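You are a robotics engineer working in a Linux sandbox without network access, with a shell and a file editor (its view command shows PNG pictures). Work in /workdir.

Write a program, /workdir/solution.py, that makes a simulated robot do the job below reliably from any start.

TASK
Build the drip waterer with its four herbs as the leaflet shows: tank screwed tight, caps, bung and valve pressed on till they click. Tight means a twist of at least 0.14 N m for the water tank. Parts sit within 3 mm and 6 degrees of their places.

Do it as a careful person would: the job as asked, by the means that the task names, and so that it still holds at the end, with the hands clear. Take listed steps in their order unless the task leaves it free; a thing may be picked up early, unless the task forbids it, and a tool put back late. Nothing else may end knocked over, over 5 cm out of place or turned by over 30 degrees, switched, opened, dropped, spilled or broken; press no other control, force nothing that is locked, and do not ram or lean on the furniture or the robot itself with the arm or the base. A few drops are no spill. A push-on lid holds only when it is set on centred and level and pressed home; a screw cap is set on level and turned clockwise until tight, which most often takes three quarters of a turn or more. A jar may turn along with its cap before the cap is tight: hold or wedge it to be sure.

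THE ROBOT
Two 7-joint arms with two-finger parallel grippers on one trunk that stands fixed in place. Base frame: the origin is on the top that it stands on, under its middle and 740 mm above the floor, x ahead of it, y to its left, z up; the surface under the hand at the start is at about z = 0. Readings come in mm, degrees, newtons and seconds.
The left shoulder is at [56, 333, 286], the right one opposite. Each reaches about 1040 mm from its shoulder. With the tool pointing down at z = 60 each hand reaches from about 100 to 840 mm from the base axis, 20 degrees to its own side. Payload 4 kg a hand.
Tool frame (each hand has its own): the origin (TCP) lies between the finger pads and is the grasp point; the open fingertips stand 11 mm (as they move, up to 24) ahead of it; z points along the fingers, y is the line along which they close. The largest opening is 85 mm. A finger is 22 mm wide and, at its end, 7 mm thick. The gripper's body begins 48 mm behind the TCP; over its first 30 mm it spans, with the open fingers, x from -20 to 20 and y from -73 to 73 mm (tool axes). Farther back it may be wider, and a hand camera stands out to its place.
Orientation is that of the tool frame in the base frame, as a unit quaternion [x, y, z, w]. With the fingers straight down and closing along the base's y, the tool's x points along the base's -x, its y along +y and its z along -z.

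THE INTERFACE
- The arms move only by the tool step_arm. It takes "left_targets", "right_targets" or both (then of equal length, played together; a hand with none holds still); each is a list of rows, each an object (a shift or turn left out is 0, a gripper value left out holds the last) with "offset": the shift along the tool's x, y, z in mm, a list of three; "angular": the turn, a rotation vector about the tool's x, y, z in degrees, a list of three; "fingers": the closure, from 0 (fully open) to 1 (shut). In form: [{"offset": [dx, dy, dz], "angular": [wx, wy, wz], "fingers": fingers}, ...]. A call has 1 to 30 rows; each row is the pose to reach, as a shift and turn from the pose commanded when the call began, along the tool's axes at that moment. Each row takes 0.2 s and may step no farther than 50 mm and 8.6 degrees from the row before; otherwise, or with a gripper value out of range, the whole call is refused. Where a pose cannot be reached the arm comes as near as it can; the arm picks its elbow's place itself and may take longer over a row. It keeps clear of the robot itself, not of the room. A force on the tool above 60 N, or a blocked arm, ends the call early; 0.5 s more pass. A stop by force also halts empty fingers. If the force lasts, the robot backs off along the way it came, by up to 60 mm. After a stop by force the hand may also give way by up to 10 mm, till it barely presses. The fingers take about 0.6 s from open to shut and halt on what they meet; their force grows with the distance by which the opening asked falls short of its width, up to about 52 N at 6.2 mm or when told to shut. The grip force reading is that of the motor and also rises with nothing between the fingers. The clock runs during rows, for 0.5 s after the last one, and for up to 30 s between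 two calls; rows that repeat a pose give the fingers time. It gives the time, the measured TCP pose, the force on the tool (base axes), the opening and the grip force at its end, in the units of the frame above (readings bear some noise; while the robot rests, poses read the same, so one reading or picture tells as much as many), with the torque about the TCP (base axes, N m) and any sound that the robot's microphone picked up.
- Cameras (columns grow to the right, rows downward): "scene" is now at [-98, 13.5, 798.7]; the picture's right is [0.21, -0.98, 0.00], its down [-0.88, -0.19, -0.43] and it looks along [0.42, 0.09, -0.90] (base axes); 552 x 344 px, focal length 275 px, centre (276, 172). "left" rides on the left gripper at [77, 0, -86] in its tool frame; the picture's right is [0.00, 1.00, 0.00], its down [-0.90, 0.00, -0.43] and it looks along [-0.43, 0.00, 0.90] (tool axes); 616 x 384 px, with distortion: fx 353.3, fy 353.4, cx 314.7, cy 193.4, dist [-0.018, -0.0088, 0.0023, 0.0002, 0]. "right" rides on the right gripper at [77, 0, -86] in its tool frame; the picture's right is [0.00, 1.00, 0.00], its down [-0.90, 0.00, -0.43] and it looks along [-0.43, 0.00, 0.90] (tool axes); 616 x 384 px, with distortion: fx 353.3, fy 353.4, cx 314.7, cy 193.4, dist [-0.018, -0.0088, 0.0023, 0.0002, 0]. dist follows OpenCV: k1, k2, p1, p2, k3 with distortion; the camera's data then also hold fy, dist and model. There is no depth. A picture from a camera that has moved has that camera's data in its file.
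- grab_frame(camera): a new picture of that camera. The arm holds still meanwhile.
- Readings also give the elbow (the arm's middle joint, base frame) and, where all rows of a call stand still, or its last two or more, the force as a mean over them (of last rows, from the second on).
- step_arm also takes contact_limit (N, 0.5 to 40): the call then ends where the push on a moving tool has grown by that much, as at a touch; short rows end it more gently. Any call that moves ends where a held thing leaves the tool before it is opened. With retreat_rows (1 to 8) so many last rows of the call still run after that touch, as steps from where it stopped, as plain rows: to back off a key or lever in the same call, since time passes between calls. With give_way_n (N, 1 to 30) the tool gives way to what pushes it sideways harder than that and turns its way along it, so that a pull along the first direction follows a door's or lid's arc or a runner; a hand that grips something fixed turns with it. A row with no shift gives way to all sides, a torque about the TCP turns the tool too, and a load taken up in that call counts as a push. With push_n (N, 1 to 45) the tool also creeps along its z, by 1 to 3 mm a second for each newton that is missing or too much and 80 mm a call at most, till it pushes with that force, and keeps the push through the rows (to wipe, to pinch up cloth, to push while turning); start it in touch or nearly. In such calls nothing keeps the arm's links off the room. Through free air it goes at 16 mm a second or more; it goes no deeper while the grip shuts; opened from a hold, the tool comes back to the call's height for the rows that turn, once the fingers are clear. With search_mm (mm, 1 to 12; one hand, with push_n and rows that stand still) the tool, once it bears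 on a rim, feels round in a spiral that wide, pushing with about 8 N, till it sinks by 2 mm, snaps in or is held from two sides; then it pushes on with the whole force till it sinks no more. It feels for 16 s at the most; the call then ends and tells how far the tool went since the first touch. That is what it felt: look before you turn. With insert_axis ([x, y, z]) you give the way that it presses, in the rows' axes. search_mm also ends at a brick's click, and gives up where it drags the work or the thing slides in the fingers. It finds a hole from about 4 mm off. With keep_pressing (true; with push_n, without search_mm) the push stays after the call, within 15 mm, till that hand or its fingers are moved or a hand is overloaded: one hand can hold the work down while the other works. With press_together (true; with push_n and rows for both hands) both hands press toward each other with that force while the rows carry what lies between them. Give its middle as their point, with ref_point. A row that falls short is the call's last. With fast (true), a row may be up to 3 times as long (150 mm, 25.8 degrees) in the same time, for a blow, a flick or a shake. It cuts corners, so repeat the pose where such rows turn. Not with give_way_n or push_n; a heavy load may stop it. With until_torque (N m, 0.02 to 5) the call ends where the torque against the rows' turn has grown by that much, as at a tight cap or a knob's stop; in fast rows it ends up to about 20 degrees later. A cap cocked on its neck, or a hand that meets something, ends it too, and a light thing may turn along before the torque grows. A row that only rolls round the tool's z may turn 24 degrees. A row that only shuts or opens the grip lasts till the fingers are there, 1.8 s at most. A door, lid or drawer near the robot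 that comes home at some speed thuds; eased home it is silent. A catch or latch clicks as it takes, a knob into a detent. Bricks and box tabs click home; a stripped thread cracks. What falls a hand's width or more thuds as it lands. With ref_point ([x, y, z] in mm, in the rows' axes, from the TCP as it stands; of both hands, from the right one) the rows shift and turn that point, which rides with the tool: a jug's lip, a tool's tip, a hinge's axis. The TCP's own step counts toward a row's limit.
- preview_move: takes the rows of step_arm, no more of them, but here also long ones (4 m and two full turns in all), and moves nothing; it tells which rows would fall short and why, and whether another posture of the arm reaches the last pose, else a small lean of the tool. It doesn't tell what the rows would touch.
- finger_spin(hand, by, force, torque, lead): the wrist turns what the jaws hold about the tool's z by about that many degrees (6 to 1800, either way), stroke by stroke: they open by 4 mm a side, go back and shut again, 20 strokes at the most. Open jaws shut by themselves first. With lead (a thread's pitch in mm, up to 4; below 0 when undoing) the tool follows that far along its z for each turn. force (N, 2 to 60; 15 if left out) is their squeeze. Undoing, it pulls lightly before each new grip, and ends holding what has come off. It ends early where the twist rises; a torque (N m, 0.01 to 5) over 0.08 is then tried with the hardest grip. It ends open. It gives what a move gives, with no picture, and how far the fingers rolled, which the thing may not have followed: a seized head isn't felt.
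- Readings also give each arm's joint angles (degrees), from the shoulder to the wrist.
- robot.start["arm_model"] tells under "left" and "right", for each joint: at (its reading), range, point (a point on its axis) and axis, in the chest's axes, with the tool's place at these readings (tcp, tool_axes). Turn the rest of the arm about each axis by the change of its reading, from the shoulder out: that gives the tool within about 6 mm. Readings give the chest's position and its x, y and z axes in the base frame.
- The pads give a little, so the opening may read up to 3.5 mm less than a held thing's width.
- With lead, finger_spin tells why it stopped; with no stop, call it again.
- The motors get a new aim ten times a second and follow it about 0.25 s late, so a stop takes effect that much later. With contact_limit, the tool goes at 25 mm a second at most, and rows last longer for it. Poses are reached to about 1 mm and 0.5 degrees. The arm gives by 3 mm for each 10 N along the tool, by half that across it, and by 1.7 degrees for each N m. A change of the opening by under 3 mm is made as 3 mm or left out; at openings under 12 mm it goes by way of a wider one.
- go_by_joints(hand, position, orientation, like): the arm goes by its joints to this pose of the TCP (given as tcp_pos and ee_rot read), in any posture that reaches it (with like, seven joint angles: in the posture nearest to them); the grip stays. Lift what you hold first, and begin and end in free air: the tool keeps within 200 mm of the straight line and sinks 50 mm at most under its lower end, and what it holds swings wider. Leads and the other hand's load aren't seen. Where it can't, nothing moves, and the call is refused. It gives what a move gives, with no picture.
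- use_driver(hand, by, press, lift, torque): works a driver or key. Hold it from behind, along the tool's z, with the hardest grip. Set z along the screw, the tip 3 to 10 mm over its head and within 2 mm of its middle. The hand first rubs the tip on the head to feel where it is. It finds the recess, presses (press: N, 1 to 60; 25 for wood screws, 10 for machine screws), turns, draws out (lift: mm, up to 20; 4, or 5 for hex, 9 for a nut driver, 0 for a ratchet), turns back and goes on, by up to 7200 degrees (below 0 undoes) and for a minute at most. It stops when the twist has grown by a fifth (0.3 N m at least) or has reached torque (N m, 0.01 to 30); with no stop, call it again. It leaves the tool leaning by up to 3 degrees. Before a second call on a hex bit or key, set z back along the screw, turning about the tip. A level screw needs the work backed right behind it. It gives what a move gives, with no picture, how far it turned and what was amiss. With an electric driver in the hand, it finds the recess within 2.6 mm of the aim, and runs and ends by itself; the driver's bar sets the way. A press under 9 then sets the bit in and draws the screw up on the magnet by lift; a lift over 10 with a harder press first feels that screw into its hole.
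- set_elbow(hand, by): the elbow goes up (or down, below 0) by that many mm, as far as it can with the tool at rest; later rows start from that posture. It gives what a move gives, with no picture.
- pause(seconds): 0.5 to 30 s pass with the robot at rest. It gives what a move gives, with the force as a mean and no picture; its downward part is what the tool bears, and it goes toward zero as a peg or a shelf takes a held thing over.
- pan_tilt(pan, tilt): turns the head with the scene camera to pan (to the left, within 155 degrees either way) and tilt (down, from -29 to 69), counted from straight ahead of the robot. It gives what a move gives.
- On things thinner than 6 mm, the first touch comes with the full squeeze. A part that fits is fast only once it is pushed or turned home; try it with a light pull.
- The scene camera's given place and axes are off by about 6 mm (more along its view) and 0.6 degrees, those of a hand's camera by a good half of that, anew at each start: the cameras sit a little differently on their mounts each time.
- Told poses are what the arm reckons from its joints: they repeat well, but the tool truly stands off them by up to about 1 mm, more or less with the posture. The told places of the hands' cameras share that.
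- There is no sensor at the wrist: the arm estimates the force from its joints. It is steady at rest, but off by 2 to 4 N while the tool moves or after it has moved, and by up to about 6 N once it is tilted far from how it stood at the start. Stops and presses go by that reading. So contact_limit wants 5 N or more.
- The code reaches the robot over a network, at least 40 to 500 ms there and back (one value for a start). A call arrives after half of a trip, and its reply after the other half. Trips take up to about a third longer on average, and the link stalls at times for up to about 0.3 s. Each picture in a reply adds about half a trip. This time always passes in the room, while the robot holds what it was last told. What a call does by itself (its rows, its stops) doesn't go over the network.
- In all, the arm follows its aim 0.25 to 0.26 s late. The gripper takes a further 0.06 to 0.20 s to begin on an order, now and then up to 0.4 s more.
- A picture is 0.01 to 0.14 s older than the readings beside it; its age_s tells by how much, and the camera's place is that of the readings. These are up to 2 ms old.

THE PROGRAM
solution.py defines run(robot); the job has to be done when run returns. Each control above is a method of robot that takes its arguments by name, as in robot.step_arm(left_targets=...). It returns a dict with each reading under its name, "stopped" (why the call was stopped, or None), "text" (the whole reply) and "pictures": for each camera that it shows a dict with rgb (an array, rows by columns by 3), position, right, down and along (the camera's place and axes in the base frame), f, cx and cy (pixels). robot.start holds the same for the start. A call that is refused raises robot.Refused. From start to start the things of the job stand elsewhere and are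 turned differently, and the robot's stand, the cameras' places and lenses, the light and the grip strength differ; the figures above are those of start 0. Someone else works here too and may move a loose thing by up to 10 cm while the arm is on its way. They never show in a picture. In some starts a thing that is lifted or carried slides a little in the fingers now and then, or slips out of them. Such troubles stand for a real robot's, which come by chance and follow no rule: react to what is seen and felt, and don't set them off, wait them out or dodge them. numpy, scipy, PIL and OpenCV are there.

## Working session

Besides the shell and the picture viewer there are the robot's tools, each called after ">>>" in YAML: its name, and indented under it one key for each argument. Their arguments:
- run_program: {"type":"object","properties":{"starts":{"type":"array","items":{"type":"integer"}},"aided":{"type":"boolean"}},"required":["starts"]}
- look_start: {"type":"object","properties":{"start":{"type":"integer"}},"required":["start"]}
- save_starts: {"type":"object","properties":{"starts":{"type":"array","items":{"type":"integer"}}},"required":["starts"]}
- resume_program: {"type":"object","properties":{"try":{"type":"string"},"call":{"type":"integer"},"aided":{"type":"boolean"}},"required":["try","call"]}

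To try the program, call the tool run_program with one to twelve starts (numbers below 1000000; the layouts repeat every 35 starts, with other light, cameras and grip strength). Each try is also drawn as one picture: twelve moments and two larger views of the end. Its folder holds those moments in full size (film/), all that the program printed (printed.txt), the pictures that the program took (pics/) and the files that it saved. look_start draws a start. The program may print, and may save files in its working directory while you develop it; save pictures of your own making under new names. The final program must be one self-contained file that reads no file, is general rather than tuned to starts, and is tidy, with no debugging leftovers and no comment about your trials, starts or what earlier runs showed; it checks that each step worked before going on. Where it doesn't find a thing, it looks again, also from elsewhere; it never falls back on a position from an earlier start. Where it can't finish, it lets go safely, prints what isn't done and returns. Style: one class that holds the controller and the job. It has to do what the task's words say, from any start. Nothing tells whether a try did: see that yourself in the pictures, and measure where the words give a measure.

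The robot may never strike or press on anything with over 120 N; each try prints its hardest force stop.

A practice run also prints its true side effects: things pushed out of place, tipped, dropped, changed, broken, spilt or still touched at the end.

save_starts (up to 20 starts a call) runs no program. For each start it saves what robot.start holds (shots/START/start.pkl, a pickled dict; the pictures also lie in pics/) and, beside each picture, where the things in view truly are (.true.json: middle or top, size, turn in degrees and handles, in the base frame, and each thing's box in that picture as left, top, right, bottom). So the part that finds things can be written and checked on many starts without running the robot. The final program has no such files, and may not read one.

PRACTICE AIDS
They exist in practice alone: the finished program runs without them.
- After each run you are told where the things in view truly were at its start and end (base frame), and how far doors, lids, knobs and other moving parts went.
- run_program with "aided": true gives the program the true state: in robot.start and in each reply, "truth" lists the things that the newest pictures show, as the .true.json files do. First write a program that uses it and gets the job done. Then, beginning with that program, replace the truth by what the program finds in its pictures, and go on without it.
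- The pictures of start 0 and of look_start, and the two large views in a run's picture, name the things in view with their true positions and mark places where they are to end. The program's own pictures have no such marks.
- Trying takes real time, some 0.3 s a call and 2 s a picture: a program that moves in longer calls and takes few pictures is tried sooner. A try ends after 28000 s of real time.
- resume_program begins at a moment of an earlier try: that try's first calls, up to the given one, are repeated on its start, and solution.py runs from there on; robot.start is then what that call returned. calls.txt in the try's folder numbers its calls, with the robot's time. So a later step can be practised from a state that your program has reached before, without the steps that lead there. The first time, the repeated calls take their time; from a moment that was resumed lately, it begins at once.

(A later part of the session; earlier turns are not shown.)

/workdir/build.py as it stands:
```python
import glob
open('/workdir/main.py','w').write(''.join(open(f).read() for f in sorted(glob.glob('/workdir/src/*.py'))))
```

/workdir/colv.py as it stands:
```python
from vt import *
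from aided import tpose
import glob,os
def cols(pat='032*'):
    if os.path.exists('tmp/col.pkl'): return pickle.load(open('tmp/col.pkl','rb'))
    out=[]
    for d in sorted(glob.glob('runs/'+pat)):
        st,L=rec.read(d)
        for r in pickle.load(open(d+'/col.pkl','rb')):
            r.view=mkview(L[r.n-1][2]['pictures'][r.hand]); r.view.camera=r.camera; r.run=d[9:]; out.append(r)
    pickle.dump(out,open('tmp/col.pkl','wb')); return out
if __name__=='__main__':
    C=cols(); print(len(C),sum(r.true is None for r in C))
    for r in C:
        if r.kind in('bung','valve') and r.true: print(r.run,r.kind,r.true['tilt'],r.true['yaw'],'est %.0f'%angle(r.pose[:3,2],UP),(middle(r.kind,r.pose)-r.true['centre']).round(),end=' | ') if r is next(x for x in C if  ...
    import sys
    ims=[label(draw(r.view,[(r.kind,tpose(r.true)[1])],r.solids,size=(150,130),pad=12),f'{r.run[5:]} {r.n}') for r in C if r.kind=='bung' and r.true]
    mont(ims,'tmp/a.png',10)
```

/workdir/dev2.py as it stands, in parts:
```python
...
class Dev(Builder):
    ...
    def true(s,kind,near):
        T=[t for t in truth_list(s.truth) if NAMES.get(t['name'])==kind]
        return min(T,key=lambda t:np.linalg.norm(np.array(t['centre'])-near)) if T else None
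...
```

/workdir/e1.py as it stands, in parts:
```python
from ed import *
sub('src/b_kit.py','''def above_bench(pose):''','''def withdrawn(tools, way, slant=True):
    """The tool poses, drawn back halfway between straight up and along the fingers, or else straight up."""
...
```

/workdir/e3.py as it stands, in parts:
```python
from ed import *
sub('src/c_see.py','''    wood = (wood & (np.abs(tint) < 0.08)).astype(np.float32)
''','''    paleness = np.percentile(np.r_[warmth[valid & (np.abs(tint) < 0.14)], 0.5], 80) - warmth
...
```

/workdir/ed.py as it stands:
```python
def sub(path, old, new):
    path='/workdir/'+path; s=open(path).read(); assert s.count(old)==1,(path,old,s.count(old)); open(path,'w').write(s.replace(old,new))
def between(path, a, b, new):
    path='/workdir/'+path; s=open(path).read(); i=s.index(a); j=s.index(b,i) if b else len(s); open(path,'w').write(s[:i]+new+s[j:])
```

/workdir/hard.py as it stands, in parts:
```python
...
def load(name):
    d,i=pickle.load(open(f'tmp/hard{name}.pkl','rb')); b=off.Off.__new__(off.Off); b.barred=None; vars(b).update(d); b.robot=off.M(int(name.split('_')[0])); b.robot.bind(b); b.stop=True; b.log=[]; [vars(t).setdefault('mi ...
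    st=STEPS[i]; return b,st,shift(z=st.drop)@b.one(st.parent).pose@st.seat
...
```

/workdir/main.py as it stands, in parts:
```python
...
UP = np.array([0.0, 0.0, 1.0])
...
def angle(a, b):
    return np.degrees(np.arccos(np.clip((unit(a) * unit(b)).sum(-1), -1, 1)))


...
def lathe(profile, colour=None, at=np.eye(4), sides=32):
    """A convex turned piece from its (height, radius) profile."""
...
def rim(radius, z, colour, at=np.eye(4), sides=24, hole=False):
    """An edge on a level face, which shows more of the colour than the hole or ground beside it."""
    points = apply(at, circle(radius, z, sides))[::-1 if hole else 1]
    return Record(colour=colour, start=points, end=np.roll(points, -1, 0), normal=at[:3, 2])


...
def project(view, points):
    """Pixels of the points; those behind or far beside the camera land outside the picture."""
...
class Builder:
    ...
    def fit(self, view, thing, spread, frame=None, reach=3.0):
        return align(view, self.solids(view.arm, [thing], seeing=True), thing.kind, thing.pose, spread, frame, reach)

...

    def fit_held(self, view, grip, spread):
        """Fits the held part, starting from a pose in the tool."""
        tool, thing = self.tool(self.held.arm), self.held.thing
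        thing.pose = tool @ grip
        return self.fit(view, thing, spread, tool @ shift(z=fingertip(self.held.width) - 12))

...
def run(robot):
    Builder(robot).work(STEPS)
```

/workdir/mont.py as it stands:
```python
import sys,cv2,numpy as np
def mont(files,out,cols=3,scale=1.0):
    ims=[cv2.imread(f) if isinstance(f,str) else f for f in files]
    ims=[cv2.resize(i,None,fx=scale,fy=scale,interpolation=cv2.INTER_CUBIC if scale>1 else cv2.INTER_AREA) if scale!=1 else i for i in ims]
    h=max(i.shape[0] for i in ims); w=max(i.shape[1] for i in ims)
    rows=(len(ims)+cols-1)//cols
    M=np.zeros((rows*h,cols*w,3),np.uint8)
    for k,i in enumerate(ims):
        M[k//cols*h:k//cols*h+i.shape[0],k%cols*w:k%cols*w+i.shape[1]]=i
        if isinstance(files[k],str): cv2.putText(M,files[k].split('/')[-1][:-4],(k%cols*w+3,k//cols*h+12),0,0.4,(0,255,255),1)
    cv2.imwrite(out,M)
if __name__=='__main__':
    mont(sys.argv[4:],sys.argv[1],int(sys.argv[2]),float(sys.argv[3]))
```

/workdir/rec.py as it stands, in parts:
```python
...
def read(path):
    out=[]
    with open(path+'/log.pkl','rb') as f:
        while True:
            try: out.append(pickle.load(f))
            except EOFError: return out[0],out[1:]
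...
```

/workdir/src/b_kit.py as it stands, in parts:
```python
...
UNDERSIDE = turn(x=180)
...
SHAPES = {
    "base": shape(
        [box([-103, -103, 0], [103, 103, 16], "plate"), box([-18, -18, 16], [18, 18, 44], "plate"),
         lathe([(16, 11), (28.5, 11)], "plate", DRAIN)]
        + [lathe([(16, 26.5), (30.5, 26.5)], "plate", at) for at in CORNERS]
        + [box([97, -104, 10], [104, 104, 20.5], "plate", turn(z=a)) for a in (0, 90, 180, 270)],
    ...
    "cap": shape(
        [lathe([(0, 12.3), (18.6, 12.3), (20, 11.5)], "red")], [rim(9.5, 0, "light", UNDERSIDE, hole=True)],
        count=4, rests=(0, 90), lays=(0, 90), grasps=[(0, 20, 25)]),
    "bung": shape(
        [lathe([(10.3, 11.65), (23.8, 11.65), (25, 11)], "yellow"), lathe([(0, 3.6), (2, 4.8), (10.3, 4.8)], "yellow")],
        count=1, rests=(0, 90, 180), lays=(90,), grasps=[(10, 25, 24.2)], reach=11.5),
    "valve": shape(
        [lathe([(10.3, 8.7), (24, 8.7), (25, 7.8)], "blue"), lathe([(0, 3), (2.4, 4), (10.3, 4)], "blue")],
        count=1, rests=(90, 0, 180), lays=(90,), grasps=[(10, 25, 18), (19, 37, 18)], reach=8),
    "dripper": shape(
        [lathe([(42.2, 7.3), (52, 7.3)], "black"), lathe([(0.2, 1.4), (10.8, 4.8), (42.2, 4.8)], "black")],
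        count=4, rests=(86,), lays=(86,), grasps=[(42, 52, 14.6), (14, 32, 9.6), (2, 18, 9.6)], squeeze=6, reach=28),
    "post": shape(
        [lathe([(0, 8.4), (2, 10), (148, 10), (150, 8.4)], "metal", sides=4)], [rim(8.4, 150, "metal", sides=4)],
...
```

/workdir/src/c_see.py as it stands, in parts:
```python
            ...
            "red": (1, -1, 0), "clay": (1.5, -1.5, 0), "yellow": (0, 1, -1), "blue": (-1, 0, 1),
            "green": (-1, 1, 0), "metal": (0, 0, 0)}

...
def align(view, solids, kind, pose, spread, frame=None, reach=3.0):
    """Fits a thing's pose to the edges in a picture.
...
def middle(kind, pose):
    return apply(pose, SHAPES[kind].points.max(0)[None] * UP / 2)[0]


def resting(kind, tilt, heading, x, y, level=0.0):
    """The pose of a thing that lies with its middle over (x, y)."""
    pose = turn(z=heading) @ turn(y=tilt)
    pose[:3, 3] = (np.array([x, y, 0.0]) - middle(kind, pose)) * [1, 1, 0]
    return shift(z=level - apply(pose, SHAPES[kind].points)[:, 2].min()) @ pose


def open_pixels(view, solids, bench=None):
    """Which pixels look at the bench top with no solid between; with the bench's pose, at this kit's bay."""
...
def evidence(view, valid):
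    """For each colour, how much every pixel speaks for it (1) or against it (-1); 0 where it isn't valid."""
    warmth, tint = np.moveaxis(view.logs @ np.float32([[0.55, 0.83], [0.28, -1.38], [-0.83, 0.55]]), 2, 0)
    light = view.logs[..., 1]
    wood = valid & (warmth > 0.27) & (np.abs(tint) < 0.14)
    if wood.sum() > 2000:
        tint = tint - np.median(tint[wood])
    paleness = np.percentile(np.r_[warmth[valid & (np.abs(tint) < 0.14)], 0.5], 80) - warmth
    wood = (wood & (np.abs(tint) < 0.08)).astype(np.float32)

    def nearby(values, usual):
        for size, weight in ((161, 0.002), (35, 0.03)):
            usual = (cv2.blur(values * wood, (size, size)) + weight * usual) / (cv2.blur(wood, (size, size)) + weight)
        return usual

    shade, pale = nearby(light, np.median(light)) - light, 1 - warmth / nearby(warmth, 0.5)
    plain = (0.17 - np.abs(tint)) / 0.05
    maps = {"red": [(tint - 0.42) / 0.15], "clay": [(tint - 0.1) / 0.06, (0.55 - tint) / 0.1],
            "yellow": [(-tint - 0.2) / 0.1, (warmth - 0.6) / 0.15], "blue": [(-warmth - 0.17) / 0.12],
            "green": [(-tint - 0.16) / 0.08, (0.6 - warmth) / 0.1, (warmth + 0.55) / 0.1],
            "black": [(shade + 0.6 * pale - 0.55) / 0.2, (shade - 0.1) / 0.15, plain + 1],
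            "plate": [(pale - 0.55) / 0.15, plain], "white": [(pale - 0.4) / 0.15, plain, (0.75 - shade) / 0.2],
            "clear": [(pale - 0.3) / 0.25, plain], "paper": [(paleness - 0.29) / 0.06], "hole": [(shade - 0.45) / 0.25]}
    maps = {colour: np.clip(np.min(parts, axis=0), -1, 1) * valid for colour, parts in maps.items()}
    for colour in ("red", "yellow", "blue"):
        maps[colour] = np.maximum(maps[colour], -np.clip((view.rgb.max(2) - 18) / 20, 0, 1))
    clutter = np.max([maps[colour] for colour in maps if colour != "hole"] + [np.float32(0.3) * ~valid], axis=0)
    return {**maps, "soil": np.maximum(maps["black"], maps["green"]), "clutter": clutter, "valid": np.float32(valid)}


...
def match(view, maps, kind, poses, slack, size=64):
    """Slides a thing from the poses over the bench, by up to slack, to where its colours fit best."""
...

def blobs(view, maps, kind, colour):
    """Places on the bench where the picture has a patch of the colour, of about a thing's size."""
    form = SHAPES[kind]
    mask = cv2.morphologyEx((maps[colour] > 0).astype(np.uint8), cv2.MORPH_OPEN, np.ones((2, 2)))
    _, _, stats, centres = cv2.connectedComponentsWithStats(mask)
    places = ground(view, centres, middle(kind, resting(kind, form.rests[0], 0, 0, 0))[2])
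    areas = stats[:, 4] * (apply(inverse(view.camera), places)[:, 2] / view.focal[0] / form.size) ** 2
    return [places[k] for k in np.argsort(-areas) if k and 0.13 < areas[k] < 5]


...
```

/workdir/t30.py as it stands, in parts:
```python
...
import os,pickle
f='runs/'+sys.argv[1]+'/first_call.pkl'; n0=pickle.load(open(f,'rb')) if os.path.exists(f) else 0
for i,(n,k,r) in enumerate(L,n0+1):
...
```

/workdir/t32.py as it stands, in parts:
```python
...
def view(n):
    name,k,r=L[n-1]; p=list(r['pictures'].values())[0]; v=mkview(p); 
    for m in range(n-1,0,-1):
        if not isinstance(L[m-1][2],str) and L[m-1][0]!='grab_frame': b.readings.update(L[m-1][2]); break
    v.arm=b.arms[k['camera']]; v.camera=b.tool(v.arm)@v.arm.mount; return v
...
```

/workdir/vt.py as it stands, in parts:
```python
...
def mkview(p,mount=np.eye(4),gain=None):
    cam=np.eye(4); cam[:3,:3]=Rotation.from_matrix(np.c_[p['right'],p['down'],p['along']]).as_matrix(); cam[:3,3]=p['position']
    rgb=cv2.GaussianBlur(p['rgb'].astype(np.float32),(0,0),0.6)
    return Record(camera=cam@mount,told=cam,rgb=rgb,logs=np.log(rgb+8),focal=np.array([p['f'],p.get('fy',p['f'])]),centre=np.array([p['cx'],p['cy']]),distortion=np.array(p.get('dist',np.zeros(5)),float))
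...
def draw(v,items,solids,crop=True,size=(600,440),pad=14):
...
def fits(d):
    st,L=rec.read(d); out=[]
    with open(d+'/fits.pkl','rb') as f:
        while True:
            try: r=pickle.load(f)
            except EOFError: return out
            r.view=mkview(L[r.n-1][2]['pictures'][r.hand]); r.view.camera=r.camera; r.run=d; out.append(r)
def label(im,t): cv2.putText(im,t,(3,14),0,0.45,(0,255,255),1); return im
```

View /workdir/tmp/a.png

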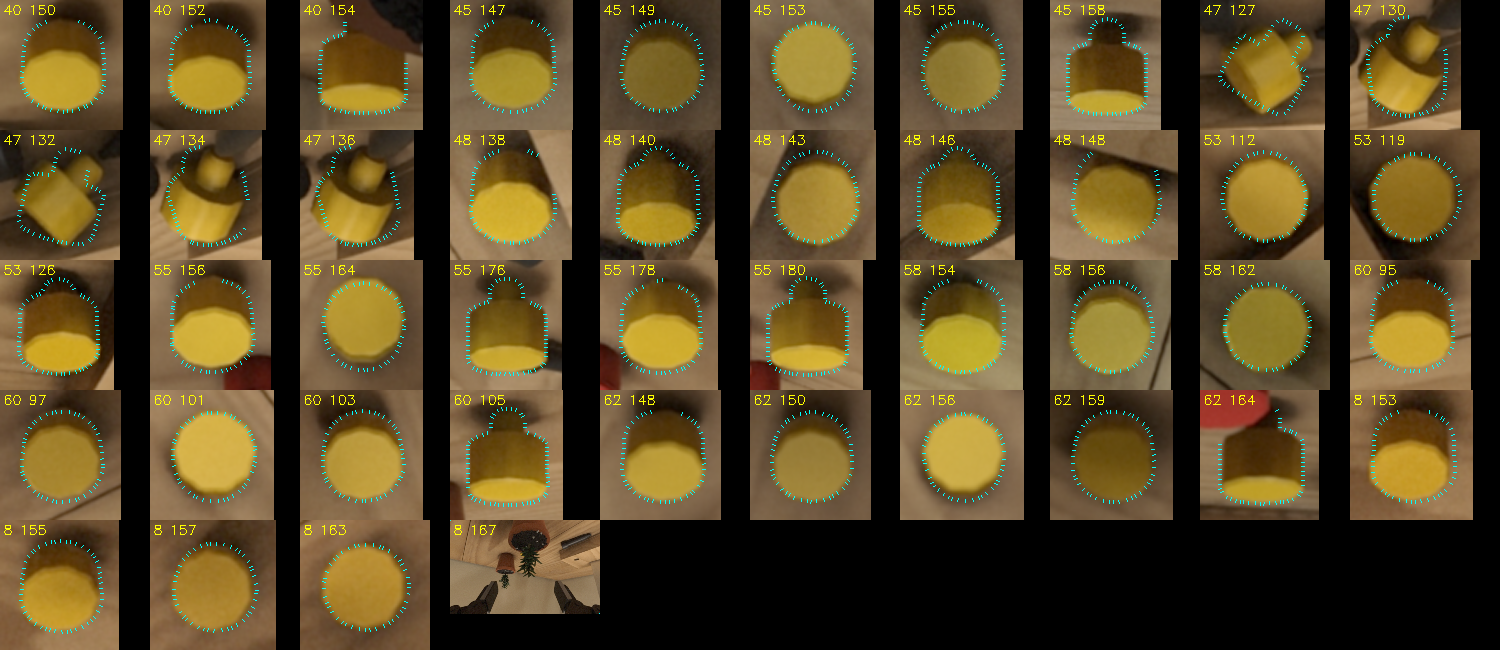

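```bash
cd /workdir && cat > e4.py <<'EOF'
from ed import *
sub('src/b_kit.py','''        [lathe([(0, 12.3), (18.6, 12.3), (20, 11.5)], "red")], [rim(9.5, 0, "light", UNDERSIDE, hole=True)],
        count=4, rests=(0, 90), lays=(0, 90)''','''        [lathe([(0, 12.3), (18.6, 12.3), (20, 11.5)], "red")],
        [rim(11.5, 20, "any"), rim(12.3, 0, "any", UNDERSIDE), rim(9.5, 0, "light", UNDERSIDE, hole=True)],
        count=4, rests=(0, 90, 180), lays=(0, 90)''')
sub('src/b_kit.py','''        count=1, rests=(0, 90, 180), lays=(90,), grasps=[(10, 25, 24.2)]''','''        [rim(11, 25, "any"), rim(11.65, -10.3, "any", UNDERSIDE), rim(3.9, 0, "any", UNDERSIDE, 12)],
        count=1, rests=(0, 54, 90, 180), lays=(90,), grasps=[(10, 25, 24.2)]''')
sub('src/b_kit.py','''        count=1, rests=(90, 0, 180), lays''','''        [rim(7.8, 25, "any"), rim(8.7, -10.3, "any", UNDERSIDE), rim(3.3, 0, "any", UNDERSIDE, 12)],
        count=1, rests=(90, 0, 180), lays''')
sub('src/b_kit.py','''(42.2, 4.8)], "black")],
''','''(42.2, 4.8)], "black")],
        [rim(7, 52, "any")],
''')
s=open('/workdir/src/b_kit.py').read().replace('"metal"','"any"'); open('/workdir/src/b_kit.py','w').write(s)
sub('src/c_see.py','"metal": (0, 0, 0)','"any": (0, 0, 0)')
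EOF
python3 e4.py && python3 build.py && cat > t47.py <<'EOF'
from colv import *
import time,sys
C=[r for r in cols() if r.true]
def hyps(r,maps,prior):
    form=SHAPES[r.kind]; x,y,_=middle(r.kind,prior); out=[]
    for tilt in form.rests:
        for h in range(0,360 if tilt%180 else 1,20):
            m=match(r.view,maps,r.kind,[resting(r.kind,tilt,h,x,y)],0.8*form.size)
            f=align(r.view,r.solids,r.kind,m.pose,[2,2,0,0,0,8*bool(tilt%180)],reach=3); f.q=m.quality; f.area=m.area; f.tilt=tilt; out.append(f)
    return out
R=[]
for r in C:
    maps=evidence(r.view,open_pixels(r.view,r.open,r.bench)); t=time.time(); r.H=hyps(r,maps,r.pose); r.t=time.time()-t
    k=r.kind; r.T=resting(k,r.true['tilt'],r.true['yaw']-90,*r.true['centre'][:2]); del r.view; R.append(r)
pickle.dump(R,open('tmp/hyp.pkl','wb'))
EOF
cat > t48.py <<'EOF'
from colv import *
R=pickle.load(open('tmp/hyp.pkl','rb')); print('time',np.mean([r.t for r in R]))
for name,sc in (('sup',lambda f:f.support),('gain.5',lambda f:f.count*(f.support-.5)),('gain.6',lambda f:f.count*(f.support-.6)),('gain.7',lambda f:f.count*(f.support-.7)),('gain.8',lambda f:f.count*(f.support-.8))):
    bad=[];M=[]
    for r in R:
        H=sorted(r.H,key=lambda f:-sc(f)); b=H[0]; e=angle(b.pose[:3,2],r.T[:3,2]); o=next((f for f in H if angle(f.pose[:3,2],b.pose[:3,2])>25),None); g=max((f for f in H if angle(f.pose[:3,2],r.T[:3,2])<15),key=sc,default=b)
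        if e>8: bad.append(f'{r.run[5:]}/{r.n} {r.kind} {r.true["tilt"]}->{b.tilt} e{e:.0f} s{b.support:.2f}/{b.count} true {g.support:.2f}/{g.count}')
        M.append(b.support)
    print(name,len(bad),len(R),np.percentile(M,[5,25,50])); [print('   ',x) for x in bad]
EOF
export OMP_NUM_THREADS=1; python3 t47.py && python3 t48.py
```

```text
time 0.4674012974055127
sup 47 99 [0.6 0.9 1. ]
    40/154 bung 0->54 e54 s0.51/72 true 0.24/51
    40/161 valve 90->90 e179 s0.94/78 true 0.69/64
    40/163 valve 90->90 e179 s0.92/72 true 0.69/62
    40/165 valve 90->90 e180 s0.93/45 true 0.66/44
    45/160 valve 90->90 e90 s0.97/69 true 0.44/48
    45/162 valve 90->90 e90 s0.97/67 true 0.47/45
    45/165 valve 90->90 e89 s1.00/44 true 0.59/46
    45/167 valve 90->90 e90 s1.00/44 true 0.60/43
    45/178 dripper 86->86 e13 s0.57/72 true 0.57/72
    47/127 bung 54->54 e34 s0.94/48 true 0.94/48
    47/130 bung 54->54 e95 s0.76/89 true 0.76/89
    47/132 bung 54->54 e34 s0.96/52 true 0.96/52
    47/134 bung 54->54 e35 s0.90/82 true 0.45/86
    47/136 bung 54->54 e35 s0.94/83 true 0.52/87
    47/139 cap 0->90 e90 s0.87/102 true 0.85/100
    48/150 valve 90->90 e90 s0.95/73 true 0.56/73
    48/152 valve 90->90 e88 s0.97/89 true 0.64/76
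    48/156 valve 90->90 e89 s1.00/45 true 0.57/46
    48/158 valve 90->90 e90 s0.98/49 true 0.60/78
    53/130 valve 90->90 e91 s0.96/48 true 0.61/80
    53/132 valve 90->90 e89 s0.98/47 true 0.66/79
    53/135 valve 90->90 e90 s1.00/44 true 0.47/45
    53/137 valve 90->90 e89 s1.00/45 true 0.58/45
    55/182 valve 90->90 e90 s0.89/73 true 0.42/48
    55/192 valve 90->90 e91 s1.00/44 true 0.51/43
    55/194 valve 90->90 e90 s1.00/44 true 0.41/46
    55/196 valve 90->90 e90 s1.00/45 true 0.52/44
    58/166 valve 90->90 e91 s0.98/46 true 0.68/71
    58/176 valve 90->90 e89 s1.00/44 true 0.48/44
    58/179 valve 90->90 e91 s1.00/46 true 0.51/47
    58/181 valve 90->90 e89 s0.89/74 true 0.42/74
    60/95 bung 0->54 e54 s0.68/56 true 0.30/84
    60/110 valve 90->90 e89 s0.99/77 true 0.61/69
    60/112 valve 90->90 e90 s1.00/76 true 0.48/44
    60/116 valve 90->90 e90 s1.00/45 true 0.45/44
    60/118 valve 90->90 e90 s0.98/45 true 0.47/45
    62/156 bung 0->180 e180 s0.80/98 true 0.79/86
    62/159 bung 0->54 e54 s0.93/86 true 0.91/89
    62/164 bung 0->90 e90 s0.45/75 true 0.29/49
    62/169 valve 90->90 e89 s1.00/43 true 0.58/53
    62/171 valve 90->90 e91 s1.00/62 true 0.52/44
    62/173 valve 90->90 e90 s1.00/45 true 0.56/45
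    62/175 valve 90->90 e90 s1.00/45 true 0.55/44
    8/171 valve 90->90 e90 s1.00/46 true 0.81/68
    8/173 valve 90->90 e91 s1.00/46 true 0.61/70
    8/175 valve 90->90 e89 s1.00/44 true 0.58/67
    8/177 valve 90->90 e90 s1.00/47 true 0.72/67
gain.5 50 99 [0.6 0.9 0.9]
    40/154 bung 0->54 e54 s0.51/72 true 0.24/51
    40/161 valve 90->90 e179 s0.94/78 true 0.69/64
    40/163 valve 90->90 e179 s0.92/72 true 0.69/62
    40/165 valve 90->90 e180 s0.93/45 true 0.66/44
    45/160 valve 90->90 e90 s0.97/69 true 0.44/48
    45/162 valve 90->90 e90 s0.97/67 true 0.47/45
    45/165 valve 90->90 e89 s1.00/44 true 0.59/46
    45/167 valve 90->90 e90 s1.00/44 true 0.60/43
    45/178 dripper 86->86 e13 s0.57/72 true 0.57/72
    47/127 bung 54->54 e34 s0.94/48 true 0.94/48
    47/130 bung 54->54 e95 s0.76/89 true 0.76/89
    47/132 bung 54->54 e34 s0.96/52 true 0.96/52
    47/134 bung 54->54 e35 s0.90/82 true 0.45/86
    47/136 bung 54->54 e36 s0.93/85 true 0.52/87
    47/139 cap 0->180 e180 s0.79/137 true 0.85/100
    48/143 bung 0->180 e180 s0.77/105 true 0.79/91
    48/150 valve 90->90 e90 s0.95/73 true 0.56/73
    48/152 valve 90->90 e88 s0.97/89 true 0.64/76
    48/156 valve 90->90 e89 s1.00/45 true 0.57/46
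    48/158 valve 90->90 e90 s0.98/49 true 0.60/78
    48/160 cap 0->180 e180 s0.80/142 true 0.89/103
    53/130 valve 90->90 e91 s0.96/48 true 0.61/80
    53/132 valve 90->90 e89 s0.98/47 true 0.66/79
    53/135 valve 90->90 e90 s1.00/44 true 0.47/45
    53/137 valve 90->90 e89 s1.00/45 true 0.58/45
    55/182 valve 90->90 e90 s0.89/73 true 0.42/48
    55/192 valve 90->90 e91 s1.00/44 true 0.51/43
    55/194 valve 90->90 e90 s1.00/44 true 0.41/46
    55/196 valve 90->90 e90 s1.00/45 true 0.52/44
    58/166 valve 90->90 e91 s0.98/46 true 0.68/71
    58/176 valve 90->90 e89 s1.00/44 true 0.48/44
    58/179 valve 90->90 e91 s1.00/46 true 0.51/47
    58/181 valve 90->90 e89 s0.89/74 true 0.42/74
    60/95 bung 0->180 e180 s0.62/93 true 0.30/84
    60/110 valve 90->90 e89 s0.99/77 true 0.61/69
    60/112 valve 90->90 e90 s1.00/76 true 0.48/44
    60/116 valve 90->90 e90 s1.00/45 true 0.45/44
    60/118 valve 90->90 e90 s0.98/45 true 0.47/45
    60/124 cap 0->180 e180 s0.79/138 true 0.85/101
    62/156 bung 0->180 e180 s0.80/98 true 0.79/86
    62/159 bung 0->54 e54 s0.93/86 true 0.91/89
    62/164 bung 0->54 e54 s0.44/45 true 0.29/49
    62/169 valve 90->90 e89 s1.00/43 true 0.58/53
    62/171 valve 90->90 e91 s1.00/62 true 0.52/44
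    62/173 valve 90->90 e90 s1.00/45 true 0.56/45
    62/175 valve 90->180 e90 s0.79/78 true 0.55/44
    8/171 valve 90->90 e90 s1.00/46 true 0.81/68
    8/173 valve 90->90 e81 s0.84/70 true 0.61/70
    8/175 valve 90->90 e91 s1.00/45 true 0.58/67
    8/177 valve 90->90 e90 s1.00/47 true 0.72/67
gain.6 49 99 [0.6 0.9 1. ]
    40/154 bung 0->54 e54 s0.51/72 true 0.24/51
    40/161 valve 90->90 e179 s0.94/78 true 0.69/64
    40/163 valve 90->90 e179 s0.92/72 true 0.69/62
    40/165 valve 90->90 e180 s0.93/45 true 0.66/44
    45/160 valve 90->90 e90 s0.97/69 true 0.44/48
    45/162 valve 90->90 e90 s0.97/67 true 0.47/45
    45/165 valve 90->90 e89 s1.00/44 true 0.59/46
    45/167 valve 90->90 e90 s1.00/44 true 0.60/43
    45/178 dripper 86->86 e13 s0.57/72 true 0.57/72
    47/127 bung 54->54 e34 s0.94/48 true 0.94/48
    47/130 bung 54->54 e95 s0.76/89 true 0.76/89
    47/132 bung 54->54 e34 s0.96/52 true 0.96/52
    47/134 bung 54->54 e35 s0.90/82 true 0.45/86
    47/136 bung 54->54 e35 s0.94/83 true 0.52/87
    47/139 cap 0->90 e90 s0.87/102 true 0.85/100
    48/143 bung 0->180 e180 s0.77/105 true 0.79/91
    48/150 valve 90->90 e90 s0.95/73 true 0.56/73
    48/152 valve 90->90 e88 s0.97/89 true 0.64/76
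    48/156 valve 90->90 e89 s1.00/45 true 0.57/46
    48/158 valve 90->90 e90 s0.98/49 true 0.60/78
    53/130 valve 90->90 e91 s0.96/48 true 0.61/80
    53/132 valve 90->90 e89 s0.98/47 true 0.66/79
    53/135 valve 90->90 e90 s1.00/44 true 0.47/45
    53/137 valve 90->90 e89 s1.00/45 true 0.58/45
    55/182 valve 90->90 e90 s0.89/73 true 0.42/48
    55/192 valve 90->90 e91 s1.00/44 true 0.51/43
    55/194 valve 90->90 e90 s1.00/44 true 0.41/46
    55/196 valve 90->90 e90 s1.00/45 true 0.52/44
    58/166 valve 90->90 e91 s0.98/46 true 0.68/71
    58/176 valve 90->90 e89 s1.00/44 true 0.48/44
    58/179 valve 90->90 e91 s1.00/46 true 0.51/47
    58/181 valve 90->90 e89 s0.89/74 true 0.42/74
    60/95 bung 0->54 e54 s0.68/56 true 0.30/84
    60/110 valve 90->90 e89 s0.99/77 true 0.61/69
    60/112 valve 90->90 e90 s1.00/76 true 0.48/44
    60/116 valve 90->90 e90 s1.00/45 true 0.45/44
    60/118 valve 90->90 e90 s0.98/45 true 0.47/45
    60/124 cap 0->180 e180 s0.79/138 true 0.85/101
    62/156 bung 0->180 e180 s0.80/98 true 0.79/86
    62/159 bung 0->54 e54 s0.93/86 true 0.91/89
    62/164 bung 0->54 e54 s0.44/45 true 0.29/49
    62/169 valve 90->90 e89 s1.00/43 true 0.58/53
    62/171 valve 90->90 e91 s1.00/62 true 0.52/44
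    62/173 valve 90->90 e90 s1.00/45 true 0.56/45
    62/175 valve 90->90 e90 s1.00/45 true 0.55/44
    8/171 valve 90->90 e90 s1.00/46 true 0.81/68
    8/173 valve 90->90 e91 s1.00/46 true 0.61/70
    8/175 valve 90->90 e91 s1.00/45 true 0.58/67
    8/177 valve 90->90 e90 s1.00/47 true 0.72/67
gain.7 47 99 [0.6 0.9 1. ]
    40/154 bung 0->180 e180 s0.36/33 true 0.24/51
    40/161 valve 90->90 e179 s0.94/78 true 0.69/64
    40/163 valve 90->90 e179 s0.92/72 true 0.69/62
    40/165 valve 90->90 e180 s0.93/45 true 0.66/44
    45/160 valve 90->90 e90 s0.97/69 true 0.44/48
    45/162 valve 90->90 e90 s0.97/67 true 0.47/45
    45/165 valve 90->90 e89 s1.00/44 true 0.59/46
    45/167 valve 90->90 e90 s1.00/44 true 0.60/43
    45/178 dripper 86->86 e13 s0.57/72 true 0.57/72
    47/127 bung 54->54 e34 s0.94/48 true 0.94/48
    47/130 bung 54->54 e95 s0.76/89 true 0.76/89
    47/132 bung 54->54 e34 s0.96/52 true 0.96/52
    47/134 bung 54->54 e35 s0.90/82 true 0.45/86
    47/136 bung 54->54 e35 s0.94/83 true 0.52/87
    47/139 cap 0->90 e90 s0.87/102 true 0.85/100
    48/150 valve 90->90 e90 s0.95/73 true 0.56/73
    48/152 valve 90->90 e88 s0.97/89 true 0.64/76
    48/156 valve 90->90 e89 s1.00/45 true 0.57/46
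    48/158 valve 90->90 e90 s0.98/49 true 0.60/78
    53/130 valve 90->90 e91 s0.96/48 true 0.61/80
    53/132 valve 90->90 e89 s0.98/47 true 0.66/79
    53/135 valve 90->90 e90 s1.00/44 true 0.47/45
    53/137 valve 90->90 e89 s1.00/45 true 0.58/45
    55/182 valve 90->90 e90 s0.89/73 true 0.42/48
    55/192 valve 90->90 e91 s1.00/44 true 0.51/43
    55/194 valve 90->90 e90 s1.00/44 true 0.41/46
    55/196 valve 90->90 e90 s1.00/45 true 0.52/44
    58/166 valve 90->90 e91 s0.98/46 true 0.68/71
    58/176 valve 90->90 e89 s1.00/44 true 0.48/44
    58/179 valve 90->90 e91 s1.00/46 true 0.51/47
    58/181 valve 90->90 e89 s0.89/74 true 0.42/74
    60/95 bung 0->54 e54 s0.68/56 true 0.30/84
    60/110 valve 90->90 e89 s0.99/77 true 0.61/69
    60/112 valve 90->90 e90 s1.00/76 true 0.48/44
    60/116 valve 90->90 e90 s1.00/45 true 0.45/44
    60/118 valve 90->90 e90 s0.98/45 true 0.47/45
    62/156 bung 0->180 e180 s0.80/98 true 0.79/86
    62/159 bung 0->54 e54 s0.93/86 true 0.91/89
    62/164 bung 0->54 e54 s0.44/45 true 0.29/49
    62/169 valve 90->90 e89 s1.00/43 true 0.52/31
    62/171 valve 90->90 e91 s1.00/62 true 0.52/44
    62/173 valve 90->90 e90 s1.00/45 true 0.56/45
    62/175 valve 90->90 e90 s1.00/45 true 0.55/44
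    8/171 valve 90->90 e90 s1.00/46 true 0.81/68
    8/173 valve 90->90 e91 s1.00/46 true 0.61/70
    8/175 valve 90->90 e91 s1.00/45 true 0.58/67
    8/177 valve 90->90 e90 s1.00/47 true 0.72/67
gain.8 47 99 [0.6 0.9 1. ]
    40/154 bung 0->180 e180 s0.36/33 true 0.24/51
    40/161 valve 90->90 e179 s0.94/78 true 0.69/64
    40/163 valve 90->90 e179 s0.92/72 true 0.69/62
    40/165 valve 90->90 e180 s0.93/45 true 0.66/44
    45/160 valve 90->90 e90 s0.97/69 true 0.44/48
    45/162 valve 90->90 e90 s0.97/67 true 0.47/45
    45/165 valve 90->90 e89 s1.00/44 true 0.59/46
    45/167 valve 90->90 e90 s1.00/44 true 0.60/43
    45/178 dripper 86->86 e13 s0.57/72 true 0.57/72
    47/127 bung 54->54 e34 s0.94/48 true 0.94/48
    47/130 bung 54->54 e105 s0.00/0 true 0.00/0
    47/132 bung 54->54 e34 s0.96/52 true 0.96/52
    47/134 bung 54->54 e35 s0.90/82 true 0.45/86
    47/136 bung 54->54 e35 s0.94/83 true 0.52/87
    47/139 cap 0->90 e90 s0.87/102 true 0.85/100
    48/150 valve 90->90 e90 s0.95/73 true 0.56/73
    48/152 valve 90->90 e88 s0.97/89 true 0.64/76
    48/156 valve 90->90 e89 s1.00/45 true 0.57/46
    48/158 valve 90->90 e90 s0.98/49 true 0.60/78
    53/130 valve 90->90 e91 s0.96/48 true 0.61/80
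    53/132 valve 90->90 e89 s0.98/47 true 0.66/79
    53/135 valve 90->90 e90 s1.00/44 true 0.47/45
    53/137 valve 90->90 e89 s1.00/45 true 0.58/45
    55/182 valve 90->90 e90 s0.89/73 true 0.42/48
    55/192 valve 90->90 e91 s1.00/44 true 0.51/43
    55/194 valve 90->90 e90 s1.00/44 true 0.41/46
    55/196 valve 90->90 e90 s1.00/45 true 0.52/44
    58/166 valve 90->90 e91 s0.98/46 true 0.68/71
    58/176 valve 90->90 e89 s1.00/44 true 0.48/44
    58/179 valve 90->90 e91 s1.00/46 true 0.51/47
    58/181 valve 90->90 e89 s0.89/74 true 0.42/74
    60/95 bung 0->54 e54 s0.68/56 true 0.30/84
    60/110 valve 90->90 e89 s0.99/77 true 0.61/69
    60/112 valve 90->90 e90 s1.00/76 true 0.48/44
    60/116 valve 90->90 e90 s1.00/45 true 0.45/44
    60/118 valve 90->90 e90 s0.98/45 true 0.47/45
    62/156 bung 0->180 e180 s0.80/98 true 0.79/86
    62/159 bung 0->54 e54 s0.93/86 true 0.91/89
    62/164 bung 0->54 e54 s0.44/45 true 0.29/49
    62/169 valve 90->90 e89 s1.00/43 true 0.52/31
    62/171 valve 90->90 e91 s1.00/62 true 0.52/44
    62/173 valve 90->90 e90 s1.00/45 true 0.56/45
    62/175 valve 90->90 e90 s1.00/45 true 0.55/44
    8/171 valve 90->90 e90 s1.00/46 true 0.81/68
    8/173 valve 90->90 e91 s1.00/46 true 0.61/70
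    8/175 valve 90->90 e91 s1.00/45 true 0.58/67
    8/177 valve 90->90 e90 s1.00/47 true 0.72/67
```

```bash
cd /workdir && cat > t49.py <<'EOF'
from colv import *
C=cols(); ims=[]
for r in C:
    if (r.run[5:],r.n) in (('40',154),('60',95),('62',164),('62',159),('45',178),('47',139)):
        maps=evidence(r.view,open_pixels(r.view,r.open,r.bench)); T=resting(r.kind,r.true['tilt'],r.true['yaw']-90,*r.true['centre'][:2]); col=SHAPES[r.kind].pieces[0].colour
        ims.append(label(draw(r.view,[(r.kind,T)],r.solids,size=(230,200)),f'{r.run} {r.n}'))
        v=Record(**vars(r.view)); v.rgb=np.repeat(127+127*maps[col][...,None],3,2); ims.append(draw(v,[(r.kind,T)],r.solids,size=(230,200)))
        f=align(r.view,r.solids,r.kind,T,[2,2,0,0,0,0],reach=3); ims.append(label(draw(r.view,[(r.kind,f.pose)],r.solids,size=(230,200)),'%.2f'%f.support))
        u=project(r.view,middle(r.kind,T)[None])[0].astype(int); p=r.view.rgb[u[1]-12,u[0]]; l=np.log(p+8); print(r.n,p,l@[.55,.28,-.83],l@[.83,-1.38,.55])
mont(ims,'tmp/a.png',6)
EOF
python3 t49.py
```

```text
154 [52.2 25.6  2.6] 1.2793289852142335 -0.15216498374938905
178 [7.8 6.1 3.8] 0.20962010383605992 -0.0037037134170528467
139 [56.1  7.9  4.4] 0.9768863725662238 1.016479496955872
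95 [50.6 23.6  1.5] 1.3382929062843327 -0.14984939336776704
159 [41.  22.4  1.7] 1.2091374564170838 -0.23177744626998897
164 [27.7 12.2  1.4] 0.951988618373871 0.0487719511985783
```

View /workdir/tmp/a.png

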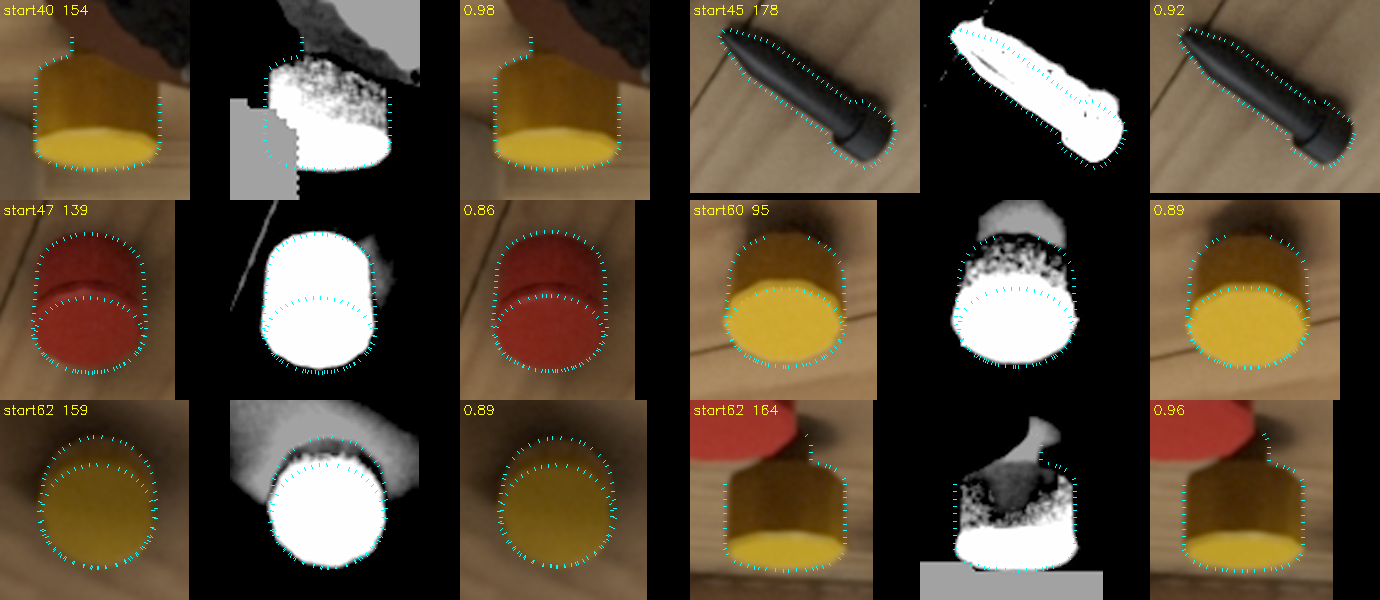

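```bash
cd /workdir && cat > e5.py <<'EOF'
from ed import *
sub('src/c_see.py','''"yellow": [(-tint - 0.2) / 0.1, (warmth - 0.6) / 0.15]''','''"yellow": [(warmth - 2.5 * tint - 1.15) / 0.2, (warmth - 0.6) / 0.15]''')
sub('src/c_see.py','''def blobs(''','''def settle(looks, maps, kind, pose):
    """Fits a thing on the bench to the edges in its pictures, from this pose and from all other ways to lie there.

    looks: (view, solids) pairs, the newest first; the older ones count where they still show the thing.
    """
    form, (view, solids), poses = SHAPES[kind], looks[0], [pose]
    for tilt in form.rests if len(form.rests) > 1 else ():
        for heading in range(0, 360 if tilt % 180 else 1, 20):
            guess = resting(kind, tilt, heading, *middle(kind, pose)[:2])
            poses.append(match(view, maps, kind, [guess], 0.8 * form.size).pose)
    fits = [align(view, solids, kind, pose, [3, 3, 0, 0, 0, 6 * (form.square or abs(pose[2, 2]) < 0.9)], reach=4)
            for pose in poses]
    fits = sorted(fits, key=lambda fit: -fit.support)[:8]
    supports = [[fit.support for fit in fits]] + [
        [align(*look, kind, fit.pose, [1, 1, 0, 0, 0, 1], reach=2).support for fit in fits] for look in looks[1:]]
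    usual = [abs(angle(fit.pose[:3, 2], UP) - form.rests[0]) < 5 for fit in fits]
    scores = np.mean([row for row in supports if max(row) > 0.6 or row is supports[0]], axis=0)
    return fits[np.argmax(scores + 0.08 * np.array(usual))]


def blobs(''')
EOF
python3 e5.py && python3 build.py && cat > t50.py <<'EOF'
from colv import *
C=[r for r in cols() if r.true]; S={}; prev=None; n=0; E=[]
for r in C:
    maps=evidence(r.view,open_pixels(r.view,r.open,r.bench)); same=prev is not None and (prev.run,prev.kind)==(r.run,r.kind)
    for looks in [[(r.view,r.solids)]]+([[(r.view,r.solids),(prev.view,prev.solids)]] if same else []):
        f=settle(looks,maps,r.kind,r.pose); tilt=angle(f.pose[:3,2],UP); e=middle(r.kind,f.pose)-r.true['centre']; n+=1
        h=np.degrees(np.arctan2(f.pose[1,2],f.pose[0,2])); 
        if tilt>20 and len(looks)==1: S.setdefault((r.run[5:],r.kind),[]).append(int(h))
        if abs(tilt-r.true['tilt'])>5 or np.abs(e).max()>2.5 or f.support<0.75: print(r.run,r.n,r.kind,len(looks),r.true['tilt'],'%.0f'%tilt,e,'%.2f'%f.support)
    prev=r
print(n,{k:v for k,v in S.items() if k[1]!='dripper'})
EOF
OMP_NUM_THREADS=1 python3 t50.py
```

```text
start40 170 dripper 1 86 86 [4.2 0.2 0.2] 0.64
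start55 182 valve 1 90 90 [ 2.6  0.  -0.3] 0.90
start8 167 bung 1 0 0 [-0.7  0.9 -0.5] 0.00
start8 167 bung 2 0 0 [-0.7  0.9 -0.5] 0.00
159 {('40', 'valve'): [-163, -162, -162], ('45', 'valve'): [-25, -25, -25, -26], ('47', 'bung'): [-83, -85, -83, -86, -86], ('48', 'valve'): [-58, -57, -58, -58], ('53', 'valve'): [-31, -29, -31, -32], ('55', 'valve'): [15, 12, 13, 14], ('58', 'valve'): [-32, -32, -32, -29], ('60', 'valve'): [82, 81, 81, 81], ('62', 'valve'): [24, 22, 23, 23], ('8', 'valve'): [-33, -33, -33, -32]}
```

```bash
cd /workdir && cat > held.py <<'EOF'
from vt import *
import glob,os
def helds(fresh=False):
    if os.path.exists('tmp/held2.pkl') and not fresh: return pickle.load(open('tmp/held2.pkl','rb'))
    out=[]
    for d in sorted(glob.glob('runs/0[1-9]*')):
        if not os.path.exists(d+'/fits.pkl'): continue
        R=[]
        with open(d+'/fits.pkl','rb') as f:
            while True:
                try: R.append(pickle.load(f))
                except EOFError: break
        R=[r for r in R if getattr(r,'who','')=='fit_held' and r.spread[0]<1]
        if not R: continue
        st,L=rec.read(d); n0=pickle.load(open(d+'/first_call.pkl','rb')) if os.path.exists(d+'/first_call.pkl') else 0; last=None
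        for r in R:
            first=last is None or last.kind!=r.kind or r.n-last.n>10; last=r
            if not first: continue
            r.view=mkview(L[r.n-1-n0][2]['pictures'][r.hand]); r.view.camera=r.camera; r.run=d[5:].replace('start',''); r.view.rgb=r.view.rgb.astype(np.float16); del r.view.logs
            if r.true and np.linalg.norm(middle(r.kind,r.pose)-r.true['centre'])>25: r.true=None
            out.append(r)
    pickle.dump(out,open('tmp/held2.pkl','wb')); return out
def load(r):
    v=Record(**vars(r.view)); v.rgb=v.rgb.astype(np.float32); v.logs=np.log(v.rgb+8); return v
if __name__=='__main__':
    H=helds(True); S={}
    for r in H:
        f=align(load(r),r.solids,r.kind,r.pose,[0.8,0.8,0.5,0.3,1,0.3],r.frame); r.f=f; S.setdefault(r.kind,[]).append(f.support)
    for k,v in S.items(): print(k,len(v),np.sort(v).round(2)[:12].tolist())
    W=sorted(H,key=lambda r:r.f.support)[:21]
    mont([label(draw(load(r),[(r.kind,r.f.pose)],r.solids,size=(215,230),pad=20),f'{r.run} {r.n} {r.f.support:.2f}') for r in W],'tmp/a.png',7)
EOF
OMP_NUM_THREADS=1 python3 held.py
```

```text
bung 10 [0.49, 0.55, 0.88, 0.93, 0.93, 0.94, 0.97, 0.97, 0.97, 1.0]
herb 34 [0.53, 0.66, 0.7, 0.71, 0.71, 0.71, 0.71, 0.72, 0.72, 0.74, 0.75, 0.75]
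post 8 [0.88, 0.88, 0.95, 0.96, 0.97, 0.99, 1.0, 1.0]
cross 8 [0.77, 0.77, 0.78, 0.79, 0.85, 0.86, 0.88, 0.92]
dripper 27 [0.37, 0.41, 0.87, 0.88, 0.89, 0.92, 0.93, 0.94, 0.95, 0.95, 0.96, 0.96]
cap 20 [0.74, 0.85, 0.88, 0.89, 0.89, 0.9, 0.9, 0.9, 0.92, 0.93, 0.93, 0.94]
tank 10 [0.41, 0.41, 0.45, 0.51, 0.51, 0.54, 0.62, 0.83, 0.89, 0.9]
strainer 3 [0.61, 0.72, 0.72]
lid 3 [0.7, 0.71, 0.71]
valve 4 [0.77, 0.78, 1.0, 1.0]
```

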